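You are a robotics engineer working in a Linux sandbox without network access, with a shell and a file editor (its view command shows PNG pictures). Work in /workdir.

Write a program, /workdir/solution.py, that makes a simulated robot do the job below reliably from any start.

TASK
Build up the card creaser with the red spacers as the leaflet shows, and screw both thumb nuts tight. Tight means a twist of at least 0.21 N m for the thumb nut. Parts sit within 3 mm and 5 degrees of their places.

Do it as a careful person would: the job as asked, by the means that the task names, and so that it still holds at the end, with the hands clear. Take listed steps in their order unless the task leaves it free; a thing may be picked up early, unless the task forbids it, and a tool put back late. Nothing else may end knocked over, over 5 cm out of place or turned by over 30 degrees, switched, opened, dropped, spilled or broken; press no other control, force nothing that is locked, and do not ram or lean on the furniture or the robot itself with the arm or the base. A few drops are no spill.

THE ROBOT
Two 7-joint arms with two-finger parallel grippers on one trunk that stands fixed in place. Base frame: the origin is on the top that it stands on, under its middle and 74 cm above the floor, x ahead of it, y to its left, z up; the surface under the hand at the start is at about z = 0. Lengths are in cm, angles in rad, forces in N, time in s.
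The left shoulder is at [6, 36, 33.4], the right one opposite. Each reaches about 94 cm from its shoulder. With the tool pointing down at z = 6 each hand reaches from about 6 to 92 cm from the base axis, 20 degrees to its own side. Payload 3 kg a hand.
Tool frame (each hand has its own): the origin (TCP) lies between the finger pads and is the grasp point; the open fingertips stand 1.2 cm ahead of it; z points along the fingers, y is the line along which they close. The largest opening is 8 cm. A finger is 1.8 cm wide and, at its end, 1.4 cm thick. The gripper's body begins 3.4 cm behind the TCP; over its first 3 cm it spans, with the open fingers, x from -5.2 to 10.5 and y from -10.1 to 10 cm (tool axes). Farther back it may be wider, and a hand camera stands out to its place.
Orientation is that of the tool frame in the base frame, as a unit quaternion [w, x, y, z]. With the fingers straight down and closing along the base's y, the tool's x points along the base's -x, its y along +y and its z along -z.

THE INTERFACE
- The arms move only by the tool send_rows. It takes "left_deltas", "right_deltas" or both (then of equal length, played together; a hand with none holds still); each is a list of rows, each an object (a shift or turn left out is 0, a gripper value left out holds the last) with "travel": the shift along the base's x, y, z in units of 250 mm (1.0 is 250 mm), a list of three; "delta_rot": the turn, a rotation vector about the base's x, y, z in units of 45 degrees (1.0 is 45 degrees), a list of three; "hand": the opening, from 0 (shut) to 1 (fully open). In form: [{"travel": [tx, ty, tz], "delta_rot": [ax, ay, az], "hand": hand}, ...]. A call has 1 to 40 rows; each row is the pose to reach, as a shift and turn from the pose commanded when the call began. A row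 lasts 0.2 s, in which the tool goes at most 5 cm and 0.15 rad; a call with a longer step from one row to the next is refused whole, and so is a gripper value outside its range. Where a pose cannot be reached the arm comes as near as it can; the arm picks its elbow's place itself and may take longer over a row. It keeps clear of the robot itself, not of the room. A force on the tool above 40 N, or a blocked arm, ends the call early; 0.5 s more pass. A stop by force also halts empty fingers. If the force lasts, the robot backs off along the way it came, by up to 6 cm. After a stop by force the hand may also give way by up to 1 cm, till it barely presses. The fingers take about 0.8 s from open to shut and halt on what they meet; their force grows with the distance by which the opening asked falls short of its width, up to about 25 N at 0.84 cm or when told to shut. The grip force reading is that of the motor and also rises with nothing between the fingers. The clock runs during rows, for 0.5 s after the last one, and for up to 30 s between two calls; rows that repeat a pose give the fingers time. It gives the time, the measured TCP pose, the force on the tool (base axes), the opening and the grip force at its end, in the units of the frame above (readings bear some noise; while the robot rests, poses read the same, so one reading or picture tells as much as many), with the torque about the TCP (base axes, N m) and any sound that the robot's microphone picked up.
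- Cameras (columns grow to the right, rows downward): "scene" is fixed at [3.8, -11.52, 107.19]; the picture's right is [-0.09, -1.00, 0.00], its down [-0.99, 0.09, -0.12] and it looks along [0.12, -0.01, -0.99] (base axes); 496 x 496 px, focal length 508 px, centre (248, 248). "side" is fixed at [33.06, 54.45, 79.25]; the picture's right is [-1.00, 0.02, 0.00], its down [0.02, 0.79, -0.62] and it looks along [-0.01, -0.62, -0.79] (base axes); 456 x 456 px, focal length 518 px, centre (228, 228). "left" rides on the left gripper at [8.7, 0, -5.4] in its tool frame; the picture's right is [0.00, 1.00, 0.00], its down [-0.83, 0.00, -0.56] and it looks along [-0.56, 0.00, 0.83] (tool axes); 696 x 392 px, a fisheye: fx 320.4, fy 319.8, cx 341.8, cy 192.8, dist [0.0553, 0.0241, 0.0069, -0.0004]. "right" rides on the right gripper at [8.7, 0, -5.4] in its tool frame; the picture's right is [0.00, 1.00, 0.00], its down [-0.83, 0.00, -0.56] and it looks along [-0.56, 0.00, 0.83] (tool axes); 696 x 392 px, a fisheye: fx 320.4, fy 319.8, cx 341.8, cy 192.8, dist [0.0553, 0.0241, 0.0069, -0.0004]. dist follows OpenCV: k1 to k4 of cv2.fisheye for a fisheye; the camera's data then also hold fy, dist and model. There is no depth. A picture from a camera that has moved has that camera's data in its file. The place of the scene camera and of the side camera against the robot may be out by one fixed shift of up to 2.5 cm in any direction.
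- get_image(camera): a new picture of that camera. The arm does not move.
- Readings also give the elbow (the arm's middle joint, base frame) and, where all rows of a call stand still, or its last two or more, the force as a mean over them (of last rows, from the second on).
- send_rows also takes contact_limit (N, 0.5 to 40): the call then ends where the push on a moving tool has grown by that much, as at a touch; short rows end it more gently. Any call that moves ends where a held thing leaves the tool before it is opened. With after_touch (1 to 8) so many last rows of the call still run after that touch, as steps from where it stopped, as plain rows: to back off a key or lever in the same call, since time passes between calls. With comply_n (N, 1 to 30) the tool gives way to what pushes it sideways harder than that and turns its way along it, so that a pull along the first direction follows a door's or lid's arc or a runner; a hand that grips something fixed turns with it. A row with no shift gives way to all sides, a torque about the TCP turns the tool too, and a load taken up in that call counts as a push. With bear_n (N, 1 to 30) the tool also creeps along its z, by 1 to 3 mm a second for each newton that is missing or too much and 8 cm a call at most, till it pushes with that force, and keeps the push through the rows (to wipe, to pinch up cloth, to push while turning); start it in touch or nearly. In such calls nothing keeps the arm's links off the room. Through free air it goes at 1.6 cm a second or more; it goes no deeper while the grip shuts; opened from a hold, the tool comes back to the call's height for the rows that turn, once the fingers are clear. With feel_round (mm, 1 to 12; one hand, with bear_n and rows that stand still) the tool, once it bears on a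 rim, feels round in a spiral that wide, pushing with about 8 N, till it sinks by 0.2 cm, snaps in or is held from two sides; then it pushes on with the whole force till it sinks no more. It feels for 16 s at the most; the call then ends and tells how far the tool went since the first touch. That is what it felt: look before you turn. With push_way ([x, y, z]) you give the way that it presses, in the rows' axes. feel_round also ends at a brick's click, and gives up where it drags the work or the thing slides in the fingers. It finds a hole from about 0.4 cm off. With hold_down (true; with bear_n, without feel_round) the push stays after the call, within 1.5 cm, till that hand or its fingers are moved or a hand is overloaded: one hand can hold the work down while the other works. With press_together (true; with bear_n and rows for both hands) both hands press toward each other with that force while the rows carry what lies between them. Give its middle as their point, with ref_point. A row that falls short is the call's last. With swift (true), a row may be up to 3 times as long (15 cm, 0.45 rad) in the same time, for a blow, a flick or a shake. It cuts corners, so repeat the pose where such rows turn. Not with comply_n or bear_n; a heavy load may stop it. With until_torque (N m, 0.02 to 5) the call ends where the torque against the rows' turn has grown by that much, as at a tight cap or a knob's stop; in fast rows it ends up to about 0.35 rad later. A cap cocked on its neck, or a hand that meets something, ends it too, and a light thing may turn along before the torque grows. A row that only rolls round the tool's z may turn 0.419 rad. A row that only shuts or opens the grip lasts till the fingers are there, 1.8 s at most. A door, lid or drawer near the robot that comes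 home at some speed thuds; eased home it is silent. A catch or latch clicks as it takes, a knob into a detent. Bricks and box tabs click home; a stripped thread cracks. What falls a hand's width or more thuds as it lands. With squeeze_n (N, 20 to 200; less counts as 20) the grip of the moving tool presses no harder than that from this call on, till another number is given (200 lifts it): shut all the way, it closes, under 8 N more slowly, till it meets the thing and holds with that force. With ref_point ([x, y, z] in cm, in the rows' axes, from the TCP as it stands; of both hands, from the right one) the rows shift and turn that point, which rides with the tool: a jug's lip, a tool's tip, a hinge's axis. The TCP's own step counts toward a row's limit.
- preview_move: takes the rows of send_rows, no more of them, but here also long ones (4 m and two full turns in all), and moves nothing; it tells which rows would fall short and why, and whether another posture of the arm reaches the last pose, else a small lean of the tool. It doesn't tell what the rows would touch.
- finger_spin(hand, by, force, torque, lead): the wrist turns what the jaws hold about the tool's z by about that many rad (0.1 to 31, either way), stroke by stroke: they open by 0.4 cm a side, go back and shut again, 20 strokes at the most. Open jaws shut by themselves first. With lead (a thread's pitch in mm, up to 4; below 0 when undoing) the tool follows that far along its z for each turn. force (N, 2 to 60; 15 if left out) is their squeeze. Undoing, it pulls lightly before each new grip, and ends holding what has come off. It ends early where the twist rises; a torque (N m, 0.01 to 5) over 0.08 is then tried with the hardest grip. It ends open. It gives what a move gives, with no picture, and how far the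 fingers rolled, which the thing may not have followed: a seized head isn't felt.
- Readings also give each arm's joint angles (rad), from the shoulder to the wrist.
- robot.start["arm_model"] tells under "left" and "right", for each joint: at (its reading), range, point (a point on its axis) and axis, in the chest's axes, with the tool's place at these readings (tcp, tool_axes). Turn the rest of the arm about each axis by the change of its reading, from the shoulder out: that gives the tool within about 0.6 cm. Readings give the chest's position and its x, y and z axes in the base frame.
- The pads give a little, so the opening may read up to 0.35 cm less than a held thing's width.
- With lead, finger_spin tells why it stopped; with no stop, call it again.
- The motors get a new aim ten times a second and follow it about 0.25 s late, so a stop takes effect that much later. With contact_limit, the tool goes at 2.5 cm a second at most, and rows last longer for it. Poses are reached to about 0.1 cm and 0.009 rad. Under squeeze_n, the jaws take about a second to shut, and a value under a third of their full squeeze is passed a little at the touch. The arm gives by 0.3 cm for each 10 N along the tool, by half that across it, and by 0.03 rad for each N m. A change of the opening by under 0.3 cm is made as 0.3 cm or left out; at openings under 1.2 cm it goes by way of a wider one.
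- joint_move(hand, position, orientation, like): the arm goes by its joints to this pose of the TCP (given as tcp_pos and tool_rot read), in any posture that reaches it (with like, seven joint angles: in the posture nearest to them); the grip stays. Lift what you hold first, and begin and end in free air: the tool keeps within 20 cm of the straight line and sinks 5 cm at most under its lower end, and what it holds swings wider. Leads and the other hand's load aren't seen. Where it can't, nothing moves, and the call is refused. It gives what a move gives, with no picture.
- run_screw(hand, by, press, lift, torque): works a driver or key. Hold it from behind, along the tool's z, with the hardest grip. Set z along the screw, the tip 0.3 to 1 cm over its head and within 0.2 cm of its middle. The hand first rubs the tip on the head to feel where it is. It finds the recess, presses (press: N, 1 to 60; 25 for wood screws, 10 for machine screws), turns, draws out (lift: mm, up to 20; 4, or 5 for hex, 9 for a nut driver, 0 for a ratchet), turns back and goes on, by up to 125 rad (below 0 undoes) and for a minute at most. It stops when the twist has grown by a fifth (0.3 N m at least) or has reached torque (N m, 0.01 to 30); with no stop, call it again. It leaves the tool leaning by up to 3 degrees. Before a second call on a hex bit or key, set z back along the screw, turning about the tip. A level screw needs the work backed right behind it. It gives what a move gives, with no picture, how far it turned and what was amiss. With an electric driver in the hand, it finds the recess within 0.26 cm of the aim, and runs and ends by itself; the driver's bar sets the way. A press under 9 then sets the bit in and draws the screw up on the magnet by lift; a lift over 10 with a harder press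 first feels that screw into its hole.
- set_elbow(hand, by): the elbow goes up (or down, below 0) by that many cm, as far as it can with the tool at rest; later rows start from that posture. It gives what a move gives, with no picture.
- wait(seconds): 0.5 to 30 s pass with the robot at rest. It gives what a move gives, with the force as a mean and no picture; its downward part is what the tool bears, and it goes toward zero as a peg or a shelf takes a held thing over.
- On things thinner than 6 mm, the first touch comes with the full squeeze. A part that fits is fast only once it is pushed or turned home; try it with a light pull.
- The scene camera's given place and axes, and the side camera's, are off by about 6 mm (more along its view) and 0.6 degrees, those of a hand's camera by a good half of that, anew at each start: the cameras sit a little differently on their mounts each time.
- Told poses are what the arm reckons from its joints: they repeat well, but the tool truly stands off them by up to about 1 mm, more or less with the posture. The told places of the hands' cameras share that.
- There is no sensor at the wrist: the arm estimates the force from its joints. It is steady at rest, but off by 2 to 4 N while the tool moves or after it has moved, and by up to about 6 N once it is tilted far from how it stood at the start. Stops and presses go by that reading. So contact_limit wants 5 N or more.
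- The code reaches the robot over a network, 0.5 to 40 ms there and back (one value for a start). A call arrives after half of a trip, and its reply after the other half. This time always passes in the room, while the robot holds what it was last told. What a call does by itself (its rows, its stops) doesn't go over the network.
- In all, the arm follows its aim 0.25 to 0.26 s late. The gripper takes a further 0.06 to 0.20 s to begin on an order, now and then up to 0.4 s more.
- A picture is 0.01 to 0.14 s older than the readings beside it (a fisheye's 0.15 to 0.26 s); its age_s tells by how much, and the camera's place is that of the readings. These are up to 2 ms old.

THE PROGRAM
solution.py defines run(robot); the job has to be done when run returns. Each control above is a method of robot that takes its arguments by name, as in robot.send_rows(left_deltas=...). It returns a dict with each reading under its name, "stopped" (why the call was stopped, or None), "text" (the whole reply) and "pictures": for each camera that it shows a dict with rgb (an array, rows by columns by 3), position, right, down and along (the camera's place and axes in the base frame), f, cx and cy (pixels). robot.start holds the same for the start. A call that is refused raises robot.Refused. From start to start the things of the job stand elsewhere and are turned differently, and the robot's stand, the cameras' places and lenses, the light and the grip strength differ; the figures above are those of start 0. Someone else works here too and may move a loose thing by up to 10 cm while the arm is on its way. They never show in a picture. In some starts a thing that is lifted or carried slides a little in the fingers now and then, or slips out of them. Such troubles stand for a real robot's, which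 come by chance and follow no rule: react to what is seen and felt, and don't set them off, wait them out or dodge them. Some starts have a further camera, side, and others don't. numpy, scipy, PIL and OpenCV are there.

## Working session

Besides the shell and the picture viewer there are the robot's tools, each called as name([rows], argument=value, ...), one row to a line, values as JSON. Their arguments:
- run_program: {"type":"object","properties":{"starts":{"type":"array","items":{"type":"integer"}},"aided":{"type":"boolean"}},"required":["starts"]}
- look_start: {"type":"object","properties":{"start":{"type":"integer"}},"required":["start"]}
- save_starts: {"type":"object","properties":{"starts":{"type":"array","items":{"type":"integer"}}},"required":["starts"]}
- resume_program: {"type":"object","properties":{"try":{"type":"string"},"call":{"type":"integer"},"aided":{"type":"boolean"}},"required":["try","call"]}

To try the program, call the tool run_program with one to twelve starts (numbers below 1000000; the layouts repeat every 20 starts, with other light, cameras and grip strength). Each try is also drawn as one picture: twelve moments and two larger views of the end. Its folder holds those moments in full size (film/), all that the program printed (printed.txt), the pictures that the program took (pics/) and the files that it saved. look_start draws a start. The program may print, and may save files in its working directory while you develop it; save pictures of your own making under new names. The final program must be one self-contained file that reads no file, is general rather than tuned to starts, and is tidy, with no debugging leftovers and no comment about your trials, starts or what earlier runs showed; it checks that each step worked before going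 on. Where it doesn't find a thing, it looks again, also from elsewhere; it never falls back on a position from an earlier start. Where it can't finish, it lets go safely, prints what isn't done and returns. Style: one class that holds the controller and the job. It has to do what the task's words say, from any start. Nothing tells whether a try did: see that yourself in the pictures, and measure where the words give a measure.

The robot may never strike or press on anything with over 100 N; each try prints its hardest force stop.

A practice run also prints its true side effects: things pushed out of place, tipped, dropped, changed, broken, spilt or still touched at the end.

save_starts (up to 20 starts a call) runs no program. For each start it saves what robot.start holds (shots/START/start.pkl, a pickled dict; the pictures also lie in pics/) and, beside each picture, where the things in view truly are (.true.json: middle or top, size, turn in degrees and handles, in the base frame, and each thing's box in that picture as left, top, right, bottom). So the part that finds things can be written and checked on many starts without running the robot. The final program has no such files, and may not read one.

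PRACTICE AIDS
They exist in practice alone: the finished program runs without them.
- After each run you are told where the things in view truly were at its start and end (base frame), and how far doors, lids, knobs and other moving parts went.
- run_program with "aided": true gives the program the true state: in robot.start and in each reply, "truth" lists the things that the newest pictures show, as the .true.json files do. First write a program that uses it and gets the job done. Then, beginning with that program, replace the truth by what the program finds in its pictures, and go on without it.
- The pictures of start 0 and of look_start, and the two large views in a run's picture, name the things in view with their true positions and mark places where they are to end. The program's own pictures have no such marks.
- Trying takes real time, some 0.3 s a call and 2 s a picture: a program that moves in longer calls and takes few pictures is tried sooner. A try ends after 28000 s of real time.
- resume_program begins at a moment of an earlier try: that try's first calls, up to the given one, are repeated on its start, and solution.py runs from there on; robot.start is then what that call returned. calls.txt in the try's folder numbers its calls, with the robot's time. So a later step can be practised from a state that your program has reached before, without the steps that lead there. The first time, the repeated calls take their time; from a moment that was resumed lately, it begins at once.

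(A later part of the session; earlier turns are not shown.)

```bash
cd /workdir; ls; wc -l src/*.py; cat build.sh; cat src/00_head.py src/10_motion.py
```

```text
__pycache__
basepos.py
bases.json
build.sh
camlib.py
core.py
dev.py
devlib.py
fitplate.py
kin.py
mont.py
o1.txt
o2.txt
off.py
ov.py
pics
plantest.py
prof.py
rec.py
runs
short.sh
shots
solution.py
src
start0
t1.py
t10.py
t2.py
t3.py
t4.py
t5.py
t6.py
t7.py
t8.py
t9.py
tri.py
truth.py
v
vis.py
x.pkl
   86 src/00_head.py
  251 src/10_motion.py
  224 src/20_vision.py
   71 src/25_find.py
  179 src/30_plan.py
   93 src/35_survey.py
  251 src/40_job.py
 1155 total
cat src/*.py > core.py
"""Builds up the card creaser as its leaflet shows and tightens both thumb nuts.

Lengths are in cm, angles in rad and forces in N, all in the robot's base frame.
"""
from itertools import product
from types import SimpleNamespace as Record

import cv2
import numpy as np
from scipy.optimize import least_squares
from scipy.spatial.transform import Rotation

# The leaflet's steps: what goes on the shaft at the yellow dot and on the one at the black dot.
STEPS = [("collar", "collar"), ("wheel", "roller"), ("spacer", "spacer"), ("wheel", "roller"),
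         ("collar", "collar"), ("bridge",), ("nut", "nut")]

# Half the width between the jaws, half the length, height, radii of end face and bore, height of the grip, colour.
KINDS = {
    "collar": Record(radius=1.4, reach=1.4, height=1.2, rim=1.38, bore=0.76, grip=1.35, colour="steel"),
    "wheel": Record(radius=2.8, reach=2.8, height=1.6, rim=2.55, bore=0.76, grip=1.35, colour="yellow"),
    "roller": Record(radius=2.8, reach=2.8, height=1.6, rim=2.78, bore=0.76, grip=1.35, colour="black"),
    "spacer": Record(radius=1.3, reach=1.3, height=4.8, rim=1.29, bore=0.72, grip=4.2, colour="red"),
    "short spacer": Record(radius=1.3, reach=1.3, height=3.2, rim=1.29, bore=0.72, grip=2.6, colour="blue"),
    "bridge": Record(radius=1.5, reach=4.7, height=1.0, rim=1.5, bore=0.46, grip=1.35, colour="green"),
    "nut": Record(radius=1.4, reach=1.4, height=1.8, rim=1.36, bore=0.42, grip=1.6, colour="yellow"),
}
BRIDGE_HOLE = 0.46
# The turned parts' upper halves, as radius and height from the bore outward.
PROFILES = {
    "collar": [(0.72, 0.48), (0.84, 0.6), (1.34, 0.6), (1.4, 0.54)],
    "wheel": [(0.72, 0.68), (0.84, 0.8), (2.44, 0.8), (2.5, 0.74), (2.5, 0.21), (2.8, 0.01)],
    "roller": [(0.72, 0.68), (0.84, 0.8), (2.68, 0.8), (2.8, 0.68)],
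    "spacer": [(0.72, 2.28), (0.84, 2.4), (1.24, 2.4), (1.3, 2.34)],
    "short spacer": [(0.72, 1.48), (0.84, 1.6), (1.24, 1.6), (1.3, 1.54)],
    "nut": [(0.4, 0.89), (0.41, 0.9), (1.3, 0.9), (1.36, 0.82)],
}
THREAD = Record(pitch_mm=1.25, twist=0.3, last_twist=0.5)

# The creaser's base in its own frame: y runs from the black dot's shaft to the yellow dot's.
PLATE = np.array([4.905, 7.40, 1.4])
SHAFT_Y = 2.85
SHAFT_SHOULDER, SHAFT_TIP = 11.7, 13.6
DOT = Record(x=-3.895, radius=0.59)
SCREW = Record(y=8.67, z=0.72, radius=0.495)
LEAFLET = Record(half_width=21.0, height=26.5, lean=0.55)

# The gripper as boxes in the tool frame (x, y, z from and to): palm, motor, camera, camera stalk.
HAND_BOXES = np.array([[-2.2, 2.2, -10.2, 10.2, -10.5, -3.4], [-5.2, -2.0, -1.9, 1.9, -8.0, -4.1],
                       [6.6, 10.7, -1.9, 1.9, -7.6, -3.3], [2.0, 8.0, -0.8, 0.8, -10.0, -5.5]])
CORNERS = np.array([corner for box in HAND_BOXES for corner in product(*box.reshape(3, 2))])
PAD = Record(ahead=1.2, half_width=0.9, least_overlap=0.55)
# A finger's thickness, with the stretch of the tool's z over which it holds.
FINGER = [(1.4, -0.7, 1.2), (2.0, -2.0, -0.7), (2.6, -3.4, -2.0)]
JAW_PLAY = 1.0
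APPROACH = 7.0
# How far the robot keeps a hand off the foot and the column of its own arm and of the other one.
OWN_GUARD, OTHER_GUARD = (2.0, 1.8), (2.8, 4.2)
# Leans of the tool for parts that it cannot reach from straight above, and for standing up a fallen part.
TILTS = np.radians([0, -20, -10, 12, 24, 35, 45])
FINE_TILTS = np.radians([0, -24, -21, -18, -14, -10, -5, 8, 16, 24, 32, 40, 45, 48, 51, 60])
RIGHTING_TILTS = np.radians([46, -22])
TILT_RANGE = np.radians([-27, 55])
SIDE = {"left": 1, "right": -1}
UP = np.array([0.0, 0.0, 1.0])

# Poses of the left hand (x, y, z, yaw and tilt in degrees); the right hand takes their mirror images.
PARK = (37, 46, 46, 0, 0)
LOOKOUTS = [(36, 24, 34, 0, 20), (26, 6, 34, -180, 10), (20, -8, 34, -90, 20)]
MORE_LOOKOUTS = [(13, -9, 34, -90, 10), (42, 2, 36, 0, 25), (40, 40, 34, -180, 5)]

# The table as a grid of cells for plan views, and the least step in colour that counts as an edge.
CELL = 0.2
GRID = np.stack(np.meshgrid(np.arange(-6, 68, CELL), np.arange(-64, 64, CELL), indexing="ij"), -1)
EDGE_CONTRAST = 0.09
CREASE = 0.5
LEAST_MERIT = 0.63

# Where to try a part next that does not go on its shaft, in the tool's x and y.
NUDGES = [(0, 0), (0, 0), (0.15, 0), (-0.15, 0), (0, 0.15), (0, -0.15), (0.3, 0), (-0.3, 0)]
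TRIES = 8


class Setback(Exception):
    """A step did not work out as planned."""


class CreaserBuilder:
    """The controller and the job."""

    def __init__(self, robot):
        self.robot = robot
        self.state = dict(robot.start)
        self.arms = robot.start["arm_model"]
        self.chest = np.array(robot.start["chest position"], float)
        self.mounts = {hand: np.zeros(6) for hand in SIDE}
        self.parts = []
        self.base = None
        self.leaflet = None
        self.seats = []
        self.aims = {}
        self.held = None
        self.turned_down = []
        self.in_doubt = True
        self.parked = {hand: self.arm_balls(hand, self.inverse(hand, *(value[None] for value in self.post(hand, PARK)))[0])[0]
                       for hand in SIDE}

    # ---------------------------------------------------------------- geometry

    @staticmethod
    def turn(axis, angle):
        """Rotation matrices about a vector, for one angle or an array of them."""
        return Rotation.from_rotvec(np.multiply.outer(angle, np.asarray(axis, float))).as_matrix()

    @classmethod
    def tool_axes(cls, yaw, tilt=0.0):
        """The tool pointing down, leant about its closing line (camera side up) and turned about z."""
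        return cls.turn(UP, yaw) @ cls.turn([0, 1, 0], tilt) @ np.diag([-1.0, 1.0, -1.0])

    @staticmethod
    def heading(direction):
        return np.arctan2(direction[..., 1], direction[..., 0])

    # ---------------------------------------------------------------- the arms' model

    def forward(self, hand, joints):
        """Points and axes of all joints, and the tool's pose, for each row of joint angles."""
        arm = self.arms[hand]
        axes = np.tile(np.eye(3), (len(joints), 1, 1))
        origin = np.tile(self.chest, (len(joints), 1))
        points, lines = [], []
        for point, line, angle in zip(np.array(arm["point"]), np.array(arm["axis"]), (joints - arm["at"]).T):
            points.append(axes @ point + origin)
            lines.append(axes @ line)
            axes = axes @ self.turn(line / np.linalg.norm(line), angle)
            origin = points[-1] - axes @ point
        return (np.stack(points, 1), np.stack(lines, 1), axes @ arm["tcp"] + origin,
                axes @ np.transpose(arm["tool_axes"]))

    def inverse(self, hand, places, axes, swing=0.0, start=None):
        """Joint angles for tool poses with the elbow swung out by a set angle, and which of them are reached."""
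        low, high = np.transpose(self.arms[hand]["range"]) + [[0.06], [-0.06]]
        if start is None:
            bearing = self.heading(places - 20 * axes[:, :, 2] - self.forward(hand, np.zeros((1, 7)))[0][0, 1])
            roll = SIDE[hand] * (self.heading(axes[:, :, 1]) - np.pi / 2 - bearing)
            start = np.tile([0.0, 0.3, 0.0, 2.2, 0.0, 1.0, 0.0], (len(places), 1))
            start[:, 0] = -SIDE[hand] * bearing
            start[:, 2] = swing
            start[:, 6] = (roll + 1.25 * np.pi) % (2 * np.pi) - 1.25 * np.pi
        joints = start
        for _ in range(20):
            points, lines, tcp, tool = self.forward(hand, joints)
            error = np.hstack([(places - tcp) / 30, Rotation.from_matrix(axes @ tool.swapaxes(1, 2)).as_rotvec()])
            if np.abs(error).max() < 1e-4:
                break
            rates = np.concatenate([np.cross(lines, tcp[:, None] - points) / 30, lines], 2)
            rates[:, 2] = 0
            step = (rates @ np.linalg.solve(rates.swapaxes(1, 2) @ rates + 1e-3 * np.eye(6), error[..., None]))[..., 0]
            joints = np.clip(joints + step / np.maximum(1, np.abs(step).max(1, keepdims=True) / 0.5), low, high)
        return joints, np.linalg.norm(error, axis=1) < 3e-3

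    def arm_balls(self, hand, joints):
        """Balls (x, y, z, radius) that cover an arm: six for the upper arm, then elbow to wrist, then the hand."""
        points, lines, tcp, tool = self.forward(hand, joints)
        shoulder, upper, elbow, wrist = points[:, 1], points[:, 2], points[:, 3], points[:, 4]
        forearm = lines[:, 4] * np.sign(np.sum(lines[:, 4] * (wrist - elbow), 1, keepdims=True))
        balls = [(shoulder + k * lines[:, 1], 6) for k in (-7, 0, 7)]
        balls += [(shoulder + k * (upper - shoulder), 6) for k in (0.25, 0.5, 0.75)]
        balls += [(elbow + k * lines[:, 3], 6) for k in (-5.5, 0, 5.5)]
        balls += [(wrist - back * forearm + aside * lines[:, 5], radius) for back, aside, radius in
                  [(32, 0, 6), (26, 0, 6), (20, 0, 6), (14, 6, 4.5), (7, 8.5, 4.5), (0, 8, 5.5), (0, 0, 5.3)]]
        balls += [(tcp + tool @ place, radius) for place, radius in
                  [([0, 0, -25.2], 4.5), ([0, 0, -20.7], 5), ([0, 0, -14.5], 4.8), ([-4.5, 4.5, -12.5], 3),
                   ([0, 0, -2], 11)]]
        return np.stack([np.c_[centre, np.full(len(joints), radius)] for centre, radius in balls], 1)

    @staticmethod
    def trunk_balls(hand=None, share=1.0):
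        """Balls that cover the camera post and the arms' feet, with a share of the guard that a hand must keep."""
        balls = [(0, 0, z, radius) for z, radius in [(0.5, 4.5), (2, 4.5), (3.5, 4.6), (7, 2.6)]]
        balls += [(x, y, 9.65, 1) for x in np.arange(6.3, -8, -1) for y in (-1.75, -0.9, 0, 0.9, 1.75) if x > 5 or abs(y) > 1]
        balls += [(-0.37 * k, 0, 10 + k, 2.7) for k in range(0, 70, 4)]
        for arm, y in zip(SIDE, (36, -36)):
            foot, column = (0, 0) if hand is None else OWN_GUARD if arm == hand else OTHER_GUARD
            feet = [(6, y, 1, 7.5), (6, y, 7, 6.8), (-2, y, 6, 6.5)]
            feet += [(x, y + aside, 1.5, 6) for x in (-3, 2) for aside in (-3.5, 3.5)]
            balls += [(*place, radius + share * foot) for *place, radius in feet]
            balls += [(6, y, z, 6 + share * column) for z in (14, 20, 26, 33)]
        return np.array(balls, float)

    @staticmethod
    def box_gap(places, axes, boxes, balls):
        """For each tool pose, the least distance from boxes in the tool frame to any ball."""
        local = ((balls[:, :3] - places[:, None]) @ axes).astype(np.float32)
        gaps = [np.linalg.norm(np.maximum(np.maximum(box[0::2] - local, local - box[1::2]), 0), axis=2)
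                for box in np.asarray(boxes, np.float32)]
        return (np.min(gaps, 0) - balls[:, 3]).min(1, initial=np.inf)

    @staticmethod
    def finger_boxes(opening):
        return [[-0.95, 0.95, *sorted([side * opening / 2, side * (opening / 2 + thick)]), back, front]
                for side in (1, -1) for thick, back, front in FINGER]

    def hand_gap(self, places, axes, opening, balls):
        """The room that the gripper has to spare beyond its margins, for each tool pose."""
        return np.minimum(self.box_gap(places, axes, HAND_BOXES, balls) - 0.4,
                          2 * (self.box_gap(places, axes, self.finger_boxes(opening), balls) - 0.1))

    def arm_gap(self, hand, joints, balls):
        """The room that the arm has to spare from elbow to wrist, for each row of joint angles."""
        arm = self.arm_balls(hand, joints)[:, 6:-1]
        gaps = np.linalg.norm(arm[:, :, None, :3] - balls[:, :3], axis=3) - arm[:, :, None, 3] - balls[:, 3]
        return np.minimum(gaps.min((1, 2)), (arm[..., 2] - arm[..., 3]).min(1)) - 0.5

    # ---------------------------------------------------------------- moving

    @staticmethod
    def other(hand):
        return "right" if hand == "left" else "left"

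    def call(self, control, **arguments):
        try:
            reply = getattr(self.robot, control)(**arguments)
        except self.robot.Refused as refusal:
            raise Setback(f"the robot refused {control}: {refusal}") from None
        self.state.update(reply)
        return reply

    def pose(self, hand):
        w, x, y, z = self.state[hand + "_tool_rot"]
        return np.array(self.state[hand + "_tcp_pos"], float), Rotation.from_quat([x, y, z, w]).as_matrix()

    def joints(self, hand):
        return np.array(self.state[hand + "_joint angles"], float)

    def opening(self, hand):
        return self.state[hand + "_opening"]

    def rows(self, hand, places, axes=None, step=2.5):
        """Rows that lead from where the tool is through the places, in straight lines."""
        origin, tool = self.pose(hand)
        turn = np.zeros(3) if axes is None else Rotation.from_matrix(axes @ tool.T).as_rotvec()
        shifts, last = [], np.zeros(3)
        for shift in np.array(places, float) - origin:
            count = int(max(np.linalg.norm(shift - last) / step, np.linalg.norm(turn) / 0.12)) + 1
            shifts += list(np.linspace(last, shift, count + 1)[1:])
            last = shift
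        return [{"travel": (shift / 25).tolist(), "delta_rot": (turn * min(1, 0.12 * (k + 1) / (
            np.linalg.norm(turn) + 1e-9)) / (np.pi / 4)).tolist()} for k, shift in enumerate(shifts)]

    def move(self, hand, places, axes=None, step=2.5, **options):
        """Moves in straight lines and returns why the move was stopped, if it was."""
        return self.call("send_rows", **{hand + "_deltas": self.rows(hand, places, axes, step)}, **options)["stopped"]

    def settle(self, hand, place, axes):
        """Goes to a pose close by and takes out what the arm falls short of it."""
        for _ in range(4):
            self.move(hand, [place], axes, step=1.0)
            if np.linalg.norm((self.pose(hand)[0] - place)[:2]) < 0.025:
                break

    def set_jaws(self, hand, opening):
        self.call("send_rows", **{hand + "_deltas": [{"hand": float(np.clip(opening / 8, 0, 1))}]})

    def swing_to(self, hand, joints, place=None, axes=None):
        """Goes by the joints, in legs short enough to stay on the path that was checked."""
        start = self.joints(hand)
        legs = int(np.abs(joints - start)[:6].max() / 0.8) + 1
        for leg, like in enumerate(np.linspace(start, joints, legs + 1)[1:], 1):
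            tcp, tool = (value[0] for value in self.forward(hand, like[None])[2:])
            if leg == legs and place is not None:
                tcp, tool = place, axes
            x, y, z, w = Rotation.from_matrix(tool).as_quat().tolist()
            stopped = self.call("joint_move", hand=hand, position=tcp.tolist(), orientation=[w, x, y, z],
                                like=like.tolist())["stopped"]
            if stopped:
                raise Setback(f"the {hand} arm was stopped on its way: {stopped}")

    def route(self, hand, joints, place, axes):
        """Postures on a clear way to a pose: directly, or up, across and down again."""
        other = self.other(hand)
        balls = np.vstack([self.trunk_balls(hand, 0.5), self.arm_balls(other, self.joints(other)[None])[0], self.room_balls()])
        origin, tool = self.pose(hand)
        ends = np.array([self.joints(hand), joints])
        best, best_gap = None, -np.inf
        for height in (0, 14, 22, 30, 38):
            raised = np.array([origin, place])
            raised[:, 2] = np.maximum(raised[:, 2], height)
            above, reached = self.inverse(hand, raised, np.array([tool, axes]), start=ends)
            postures = [ends[0], *above[reached & (raised[:, 2] > [origin[2] + 1, place[2] + 1])], ends[1]]
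            path = np.vstack([np.linspace(a, b, int(np.abs(b - a).max() / 0.06) + 2)
                              for a, b in zip(postures, postures[1:])])
            tcp, tools = self.forward(hand, path)[2:]
            boxes = [*HAND_BOXES, *self.finger_boxes(self.opening(hand)), *self.load_boxes(hand)]
            gaps = np.minimum.reduce([self.box_gap(tcp, tools, boxes, balls), self.arm_gap(hand, path, balls),
                                      tcp[:, 2] - (5 if self.leaflet else LEAFLET.height + 2)])
            apart = np.minimum(*[np.linalg.norm((tcp - end)[:, :2], axis=1) for end in (tcp[0], tcp[-1])])
            gap = (gaps - np.minimum(2.5, min(gaps[0], gaps[-1], 1.0) - 0.3 + 0.25 * apart)).min()
            if gap >= 0:
                return postures[1:]
            if gap > best_gap and gaps.min() > min(gaps[0], gaps[-1], 0.6) - 0.3:
                best, best_gap = postures[1:], gap
        if best is None:
            raise Setback(f"the {hand} arm has no clear way to {np.round(place)}")
        return best

    def travel(self, hand, place, axes, joints=None):
        """Takes the tool through free air to a pose."""
        place = np.array(place, float)
        if joints is None:
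            (joints,), (reached,) = self.inverse(hand, place[None], axes[None])
            if not reached:
                raise Setback(f"the {hand} hand does not reach {np.round(place)}")
        for posture in self.route(hand, joints, place, axes)[:-1]:
            self.swing_to(hand, posture)
        self.swing_to(hand, joints, place, axes)
        if np.linalg.norm(self.pose(hand)[0] - place) > 1:
            raise Setback(f"the {hand} hand fell short of {np.round(place)}")

    def post(self, hand, post):
        """One of the fixed poses for parking and looking, on a hand's own side."""
        x, y, z, yaw, tilt = post
        return np.array([x, SIDE[hand] * y, z], float), self.tool_axes(np.radians(SIDE[hand] * yaw), np.radians(tilt))

    def take_post(self, hand, post):
        place, axes = self.post(hand, post)
        here, tool = self.pose(hand)
        if np.linalg.norm(here - place) > 0.5 or np.abs(tool - axes).max() > 0.05:
            self.travel(hand, place, axes)


    def make_way_for(self, hand):
        self.take_post(self.other(hand), PARK)

    def park(self):
        for hand in sorted(SIDE, key=lambda hand: -SIDE[hand] * self.pose(hand)[0][1]):
            self.take_post(hand, PARK)
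```

```bash
cd /workdir; cat src/20_vision.py src/25_find.py
```

```text
    # ---------------------------------------------------------------- seeing

    def look(self, hand):
        """A picture from a hand's camera, taken at rest."""
        self.call("wait", seconds=0.5)
        return self.view_of(hand, self.call("get_image", camera=hand)["pictures"][hand])

    @staticmethod
    def view_of(hand, picture):
        """A picture scaled so that the grey table comes out as 1 in every channel, with its camera."""
        image = picture["rgb"].astype(np.float32)
        pixels = image[::4, ::4].reshape(-1, 3)
        grey = pixels[(np.ptp(pixels, axis=1) < 0.22 * pixels.max(1)) & (pixels.max(1) > 0.5 * np.median(pixels))]
        axes = Rotation.from_matrix(np.transpose([picture["right"], picture["down"], picture["along"]])).as_matrix()
        return Record(hand=hand, lens=picture, image=image / np.median(grey if len(grey) else pixels + 1, 0),
                      origin=np.array(picture["position"], float), axes=axes)

    def eye(self, view):
        """Where the camera truly was, given the measured error of its mount."""
        mount = self.mounts[view.hand]
        return view.origin + view.axes @ mount[:3], view.axes @ self.turn(mount[3:], 1.0)

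    def project(self, view, points):
        origin, axes = self.eye(view)
        local, lens = (points - origin) @ axes, view.lens
        off_axis = np.hypot(local[..., 0], local[..., 1]) + 1e-9
        angle = np.minimum(np.arctan2(off_axis, local[..., 2]), 1.5)
        scale = angle * np.polyval([*lens["dist"][::-1], 1], angle * angle) / off_axis
        return local[..., :2] * scale[..., None] * [lens["f"], lens["fy"]] + [lens["cx"], lens["cy"]]

    @staticmethod
    def sample(image, pixels):
        return cv2.remap(image, pixels.astype(np.float32), None, cv2.INTER_LINEAR, borderMode=cv2.BORDER_REPLICATE)

    @staticmethod
    def inside(view, pixels, margin=3):
        return np.all((pixels > margin) & (pixels < np.array(view.image.shape[1::-1]) - 1 - margin), axis=-1)

    @staticmethod
    def likeness(image, colour):
        """How well each pixel has a colour, from 0 to 1. Steel is grey, so it goes by brightness."""
        red, green, blue = np.moveaxis(image, -1, 0)
        light = (red + green + blue) / 3 + 0.1
        tint = (np.maximum(np.maximum(red, green), blue) - np.minimum(np.minimum(red, green), blue)) / light
        if colour == "steel":
            return np.clip(np.log(light) + 0.7, 0, 1.2)
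        if colour == "grey":
            return np.clip(2.5 - 7 * tint, 0, 1)
        if colour == "black":
            return np.clip(3.5 - 5 * light, 0, 1) * np.clip(2.5 - 7 * tint, 0, 1)
        excess, full = {"yellow": (np.minimum(red - blue, 1.6 * (green - blue)), 0.7), "red": (red - 1.6 * green, 0.5),
                        "blue": (blue - red, 0.7), "green": (np.minimum(green - red, 2 * (green - blue)), 0.3)}[colour]
        return np.clip(1.5 * excess / light / full - 0.3, 0, 1)

    @staticmethod
    def ring_edges(centre, radius, faces=((0, 1), (0, 1)), count=36):
        """A level circle: points, tangents, and the normals of the two faces that meet there (outward, upward)."""
        angles = np.arange(count) * 2 * np.pi / count
        outward = np.c_[np.cos(angles), np.sin(angles), np.zeros(count)]
        return np.hstack([centre + radius * outward, np.cross(UP, outward)] + [out * outward + up * UP for out, up in faces])

    @staticmethod
    def box_edges(half_x, half_y, height):
        """The long edges of a box's top and foot, in the same form."""
        edges = []
        for outward, along in [((1, 0, 0), (0, 1, 0)), ((0, 1, 0), (1, 0, 0))]:
            for side in (1, -1):
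                size = np.array([half_x, half_y, 0])
                for share in np.linspace(-0.88, 0.88, int(1.5 * size @ along) + 6):
                    point = size * (side * np.array(outward) + share * np.array(along))
                    edges += [[*point + level * height / 2 * UP, *along, *level * UP, *side * np.array(outward)]
                              for level in (1, -1)]
        return np.array(edges)

    def outline(self, kind):
        """The edges of a part or of the base about its middle, and how much each counts where it is no silhouette."""
        if kind == "base":
            rim = self.box_edges(*PLATE)
            marks = [([DOT.x, y, PLATE[2] / 2], DOT.radius) for y in (SHAFT_Y, -SHAFT_Y)]
            marks += [([0, y, SCREW.z - PLATE[2] / 2], SCREW.radius) for y in (SCREW.y, -SCREW.y)]
            groups = [(rim[rim[:, 2] > 0], 0)] + [(self.ring_edges(*mark, count=14), 1) for mark in marks]
        elif kind == "bridge":
            shape = KINDS[kind]
            groups = [(self.box_edges(shape.reach, shape.radius, shape.height), CREASE)]
            groups += [(self.ring_edges([x, 0, shape.height / 2], BRIDGE_HOLE, count=14), 1) for x in (SHAFT_Y, -SHAFT_Y)]
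        else:
            half = np.array(PROFILES[kind])
            corners = np.vstack([half, half[::-1] * [1, -1]])
            normals = (np.roll(corners, -1, 0) - corners)[:, ::-1] * [-1, 1]
            groups = [(self.ring_edges(z * UP, radius, (normals[k - 1], normals[k]), 48 if radius > 1 else 24), CREASE)
                      for k, (radius, z) in enumerate(corners)]
            for z in np.linspace(-0.75, 0.75, int(5 * half[-1, 1])) * half[-1, 1]:
                wall = self.ring_edges(z * UP, half[-1, 0], ((1, 0), (1, 0)), 72)
                outward, sideways = wall[:, 6:9], wall[:, 3:6] * np.tan(np.pi / 72)
                groups.append((np.c_[wall[:, :3], np.tile(UP, (72, 1)), outward + sideways, outward - sideways], 0))
        edges = np.vstack([np.c_[edges, np.full(len(edges), counts)] for edges, counts in groups])
        return Record(kind=kind, edges=edges)

    def visible_edges(self, outline, eye):
        """The points of an outline that the body itself does not hide from an eye, and how much each counts."""
        edges = outline.edges
        facing = [np.sum((eye - edges[:, :3]) * edges[:, k:k + 3], 1) > 0 for k in (6, 9)]
        counts = np.where(facing[0] ^ facing[1], 1, (facing[0] & facing[1]) * edges[:, 12])
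        edges, counts = edges[counts > 0], counts[counts > 0]
        if outline.kind in PROFILES:
            rays = eye - edges[:, :3]
            rays = edges[:, None, :3] + np.geomspace(0.08, 5, 14)[:, None] * (rays / np.linalg.norm(rays, axis=1)[:, None])[:, None]
            radius, z = np.hypot(rays[..., 0], rays[..., 1]), np.abs(rays[..., 2])
            radii, levels = np.transpose(PROFILES[outline.kind])
            inner = np.interp(z, levels[:2], radii[:2])
            outer = np.interp(z, levels[:1:-1], radii[:1:-1])
            free = ~np.any((z < levels[1] - 0.01) & (radius > inner + 0.01) & (radius < outer - 0.01), 1)
            edges, counts = edges[free], counts[free]
        return edges, counts

    def match_edges(self, view, outline, centre, axes, reach):
        """Seeks the picture's edge across each visible point of an outline, within some pixels."""
        edges, counts = self.visible_edges(outline, (self.eye(view)[0] - centre) @ axes)
        pixels = self.project(view, edges[:, :3] @ axes.T + centre)
        along = self.project(view, (edges[:, :3] + 0.01 * edges[:, 3:6]) @ axes.T + centre) - pixels
        along /= np.linalg.norm(along, axis=1, keepdims=True) + 1e-12
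        across = along[:, ::-1] * [-1, 1]
        offsets = np.arange(-round(2 * reach) - 4, round(2 * reach) + 5) / 2
        lines = pixels[:, None] + across[:, None] * offsets[:, None]
        profile = sum(self.sample(view.image, lines + along[:, None] * k) for k in (-1, 0, 1)) / 3
        contrast = np.linalg.norm(profile[:, 4:] - profile[:, :-4], axis=2)
        before, middle, after = contrast[:, :-4], contrast[:, 2:-2], contrast[:, 4:]
        worth = np.where((middle >= before) & (middle >= after), middle, 0) / (1 + (offsets[4:-4] / reach) ** 2)
        best = np.arange(len(pixels)), worth.argmax(1)
        bend = np.minimum(before[best] - 2 * middle[best] + after[best], -1e-6)
        shift = offsets[4:-4][best[1]] + np.clip(0.5 * (before[best] - after[best]) / bend, -0.5, 0.5)
        framed = self.inside(view, pixels, reach + 2)
        found = framed & (worth[best] > EDGE_CONTRAST)
        return Record(points=edges[found, :3], pixels=(pixels + across * shift[:, None])[found], across=across[found],
                      weight=(counts * np.minimum(1, middle[best] / (3 * EDGE_CONTRAST)))[found],
                      agreement=counts ** 2 @ (found & (np.abs(shift) < 1)) / (counts ** 2 @ np.maximum(framed, 0.5)))

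    def fit(self, views, part, freedom, reaches=(5, 3, 2), frame=np.eye(3), calibrate=False):
        """Moves a part until its outline lies on the pictures' edges, and gives the agreement in each picture.

        freedom tells how far it may shift along and turn about the axes of a frame. With calibrate the
        cameras' mounts are fitted along with it.
        """
        outline = self.outline(part.kind)
        spread = np.r_[freedom, calibrate * np.tile([0.4] * 3 + [0.007] * 3, 2)]
        free = spread > 0

        def placed(unknowns):
            values = np.zeros(len(spread))
            values[free] = unknowns * spread[free]
            if calibrate:
                self.mounts = dict(zip(SIDE, values[6:].reshape(2, 6)))
            return part.centre + frame @ values[:3], self.turn(frame @ values[3:6], 1.0) @ part.axes

        def misfit(unknowns, matches):
            centre, axes = placed(unknowns)
            return np.concatenate([0.3 * unknowns] + [
                match.weight * np.sum((self.project(view, match.points @ axes.T + centre) - match.pixels) * match.across, 1)
                for view, match in zip(views, matches)])

        unknowns = np.zeros(free.sum())
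        for reach in reaches:
            matches = [self.match_edges(view, outline, *placed(unknowns), reach) for view in views]
            unknowns = least_squares(misfit, unknowns, args=(matches,), loss="cauchy", f_scale=reach / 5, max_nfev=8).x
        centre, axes = placed(unknowns)
        agreement = [self.match_edges(view, outline, centre, axes, 2).agreement for view in views]
        return Record(kind=part.kind, centre=centre, axes=axes, agreement=np.array(agreement))

    def colour_share(self, view, part):
        """How well the face that a part shows to the camera has the part's colour."""
        shape = KINDS[part.kind]
        face = self.ring_edges(shape.height / 2 * UP, 0.75 * shape.radius, count=16)[:, :3]
        points = part.centre + (face @ part.axes.T if self.upright(part) else 0.4 * face @ part.axes.T + shape.radius * UP)
        colours = self.sample(view.image, self.project(view, points)[None])
        return self.likeness(colours, "grey" if shape.colour == "steel" else shape.colour).mean()

    @staticmethod
    def upright(part):
        return abs(part.axes[2, 2]) > 0.7

    def floor(self, points):
        """The height of what lies under points: the table or the base's plate."""
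        if self.base is None:
            return np.zeros(points.shape[:-1])
        local = (points[..., :2] - self.base.centre[:2]) @ self.base.axes[:2, :2]
        return PLATE[2] * np.all(np.abs(local) < PLATE[:2], axis=-1)

    def plan_view(self, view, colour, height):
        """A picture's likeness to a colour as seen from above at a height, and which cells the picture covers."""
        pixels = self.project(view, np.dstack([GRID, self.floor(GRID) + height]))
        image = self.likeness(view.image, colour)
        if colour == "green" and self.base is not None:
            corners = np.array([[x, y, z] for x in (1, -1) for y in (1, -1) for z in (0.5, -0.5)])
            for size in (PLATE + 0.1, [1.4, SCREW.y + 1.3, PLATE[2]]):
                hull = cv2.convexHull(np.int32(self.project(view, corners * size @ self.base.axes.T + self.base.centre)))
                cv2.fillConvexPoly(image, hull, 0)
        return self.sample(image, pixels), self.inside(view, pixels)

    @staticmethod
    def stencil(half_length, half_width, yaw, bore=None):
        """Weights that answer to a rectangle, or to a ring with a bore, against what lies round it."""
        span = np.arange(-int(np.hypot(half_length, half_width) / CELL) - 4, 0.5) * CELL
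        x, y = np.meshgrid(*[np.r_[span, -span[-2::-1]]] * 2, indexing="ij")
        if bore is None:
            beyond = np.maximum(abs(x * np.cos(yaw) + y * np.sin(yaw)) - half_length,
                                abs(y * np.cos(yaw) - x * np.sin(yaw)) - half_width)
        else:
            beyond = np.hypot(x, y) - half_length
        body, hole = beyond < -0.1, np.hypot(x, y) < (bore or 0) - 0.1
        body &= np.hypot(x, y) >= (bore or 0)
        border = (beyond > 0.1) & (beyond < 0.6)
        share = 0.35 if hole.any() else 0
        return body / body.sum() - (1 - share) * border / border.sum() - share * hole / max(1, hole.sum())

    def peaks(self, views, colour, height, stencils, threshold):
        """Where a stencil answers best in two pictures at once: the place and the stencil's number, best first."""
        plans = [self.plan_view(view, colour, height) for view in views]
        scores = np.array([np.sort([cv2.filter2D(plan, -1, stencil) * covered for plan, covered in plans], 0)[-2:].mean(0)
                           for stencil in stencils])
        best = scores.max(0)
        rows, columns = np.nonzero((best > threshold) & (best == cv2.dilate(best, np.ones((11, 11)))))
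        order = np.argsort(-best[rows, columns])
        return [(GRID[cell], scores[:, cell[0], cell[1]].argmax()) for cell in zip(rows[order], columns[order])]

    def find_leaflet(self, views):
        """The middle and the heading of the leaflet's foot: a long straight step from table to paper."""
        plans = [self.plan_view(view, "steel", 0) for view in views]
        step = np.r_[-np.ones(4), 0, np.ones(4)][:, None] / 4
        rises = [np.clip(cv2.filter2D(plan, -1, step), -0.1, 0.15) * covered for plan, covered in plans]
        rise = (np.sum(rises, 0) / np.maximum(2, np.sum([covered for _, covered in plans], 0))).astype(np.float32)
        span = np.arange(-LEAFLET.half_width, LEAFLET.half_width, CELL)
        best = Record(score=0.03, foot=None)
        for yaw in np.radians(np.arange(-30, 30.1, 1)):
            line = np.zeros((len(span) + 1, len(span) + 1), np.float32)
            cells = np.rint(np.outer([-np.sin(yaw), np.cos(yaw)], span) / CELL).astype(int) + len(span) // 2
            np.add.at(line, tuple(cells), 1 / len(span))
            scores = cv2.filter2D(rise, -1, line, borderType=cv2.BORDER_CONSTANT)
            scores[GRID[..., 0] < self.base.centre[0] + 2 * PLATE[0]] = 0
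            if scores.max() > best.score:
                foot = GRID[np.unravel_index(scores.argmax(), scores.shape)]
                best = Record(score=scores.max(), foot=np.r_[foot, 0], axes=self.turn(UP, yaw))
        return None if best.foot is None else best

    def on_open_table(self, point):
        """Whether a loose part could lie here: not in the leaflet, the robot or a shaft."""
        trunk = self.trunk_balls()
        if np.min(np.linalg.norm(trunk[:, :3] - point, axis=1) - trunk[:, 3]) < 0:
            return False
        if min(np.linalg.norm((point - self.shaft(side))[:2]) for side in (0, 1)) < 2:
            return False
        depth, along, _ = (point - self.leaflet.foot) @ self.leaflet.axes
        return depth < 0 or abs(along) > LEAFLET.half_width

    def candidates(self, views, kind, lying=False):
        """Parts of a kind that the pictures suggest, each with how well its outline and colour bear it out."""
        shape = KINDS[kind]
        yaws = np.arange(12) * np.pi / 12
        if lying:
            middle, level, freedom = shape.radius, 1.5 * shape.radius, [0.3, 0.3, 0, 0, 0, 0.2]
            stencils = [self.stencil(shape.height / 2 + 0.15, shape.radius, yaw) for yaw in yaws]
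        elif kind == "bridge":
            middle, level, freedom = shape.height / 2, shape.height, [0.3, 0.3, 0, 0, 0, 0.2]
            stencils = [self.stencil(shape.reach, shape.radius, yaw) for yaw in yaws]
        else:
            middle, level, freedom = shape.height / 2, shape.height, [0.3, 0.3, 0, 0, 0, 0]
            stencils = [self.stencil(shape.rim, shape.rim, 0, shape.bore)]
        found = []
        for place, number in self.peaks(views, shape.colour, level, stencils, 0.12 if shape.colour == "steel" else 0.3):
            centre = np.r_[place, self.floor(place) + middle]
            if len(found) < 14 and self.on_open_table(centre):
                axes = self.turn(UP, yaws[number]) @ self.turn([0, 1, 0], lying * np.pi / 2)
                seeing = [view for view in views if self.inside(view, self.project(view, centre), 8)]
                part = self.fit(seeing, Record(kind=kind, centre=centre, axes=axes), freedom, (2.5 * shape.radius, 3, 2))
                part.merit = np.mean(sorted([0, 0] + [self.merit(view, part) for view in seeing])[-2:])
                found.append(part)
        return found

    def shaft(self, side):
        """The foot of the shaft at the yellow dot (0) or at the black dot (1)."""
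        return self.base.centre + self.base.axes @ [0, SHAFT_Y * (1 - 2 * side), PLATE[2] / 2]


    def merit(self, view, part):
        """How well a picture bears a part out, by its outline and its colour."""
        agreement = self.match_edges(view, self.outline(part.kind), part.centre, part.axes, 2).agreement
        return agreement * min(1, self.colour_share(view, part) / 0.6)

    def seek(self, view, part, freedom, shifts, frame=np.eye(3)):
        """The best fit of a part in one picture, from several first guesses."""
        guesses = [Record(kind=part.kind, centre=part.centre + frame @ shift, axes=part.axes) for shift in shifts]
        fits = [self.fit([view], guess, freedom, (7, 4, 2), frame) for guess in guesses]
        best = max(fits, key=lambda fit: fit.agreement[0])
        best.merit = self.merit(view, best)
        return best
```

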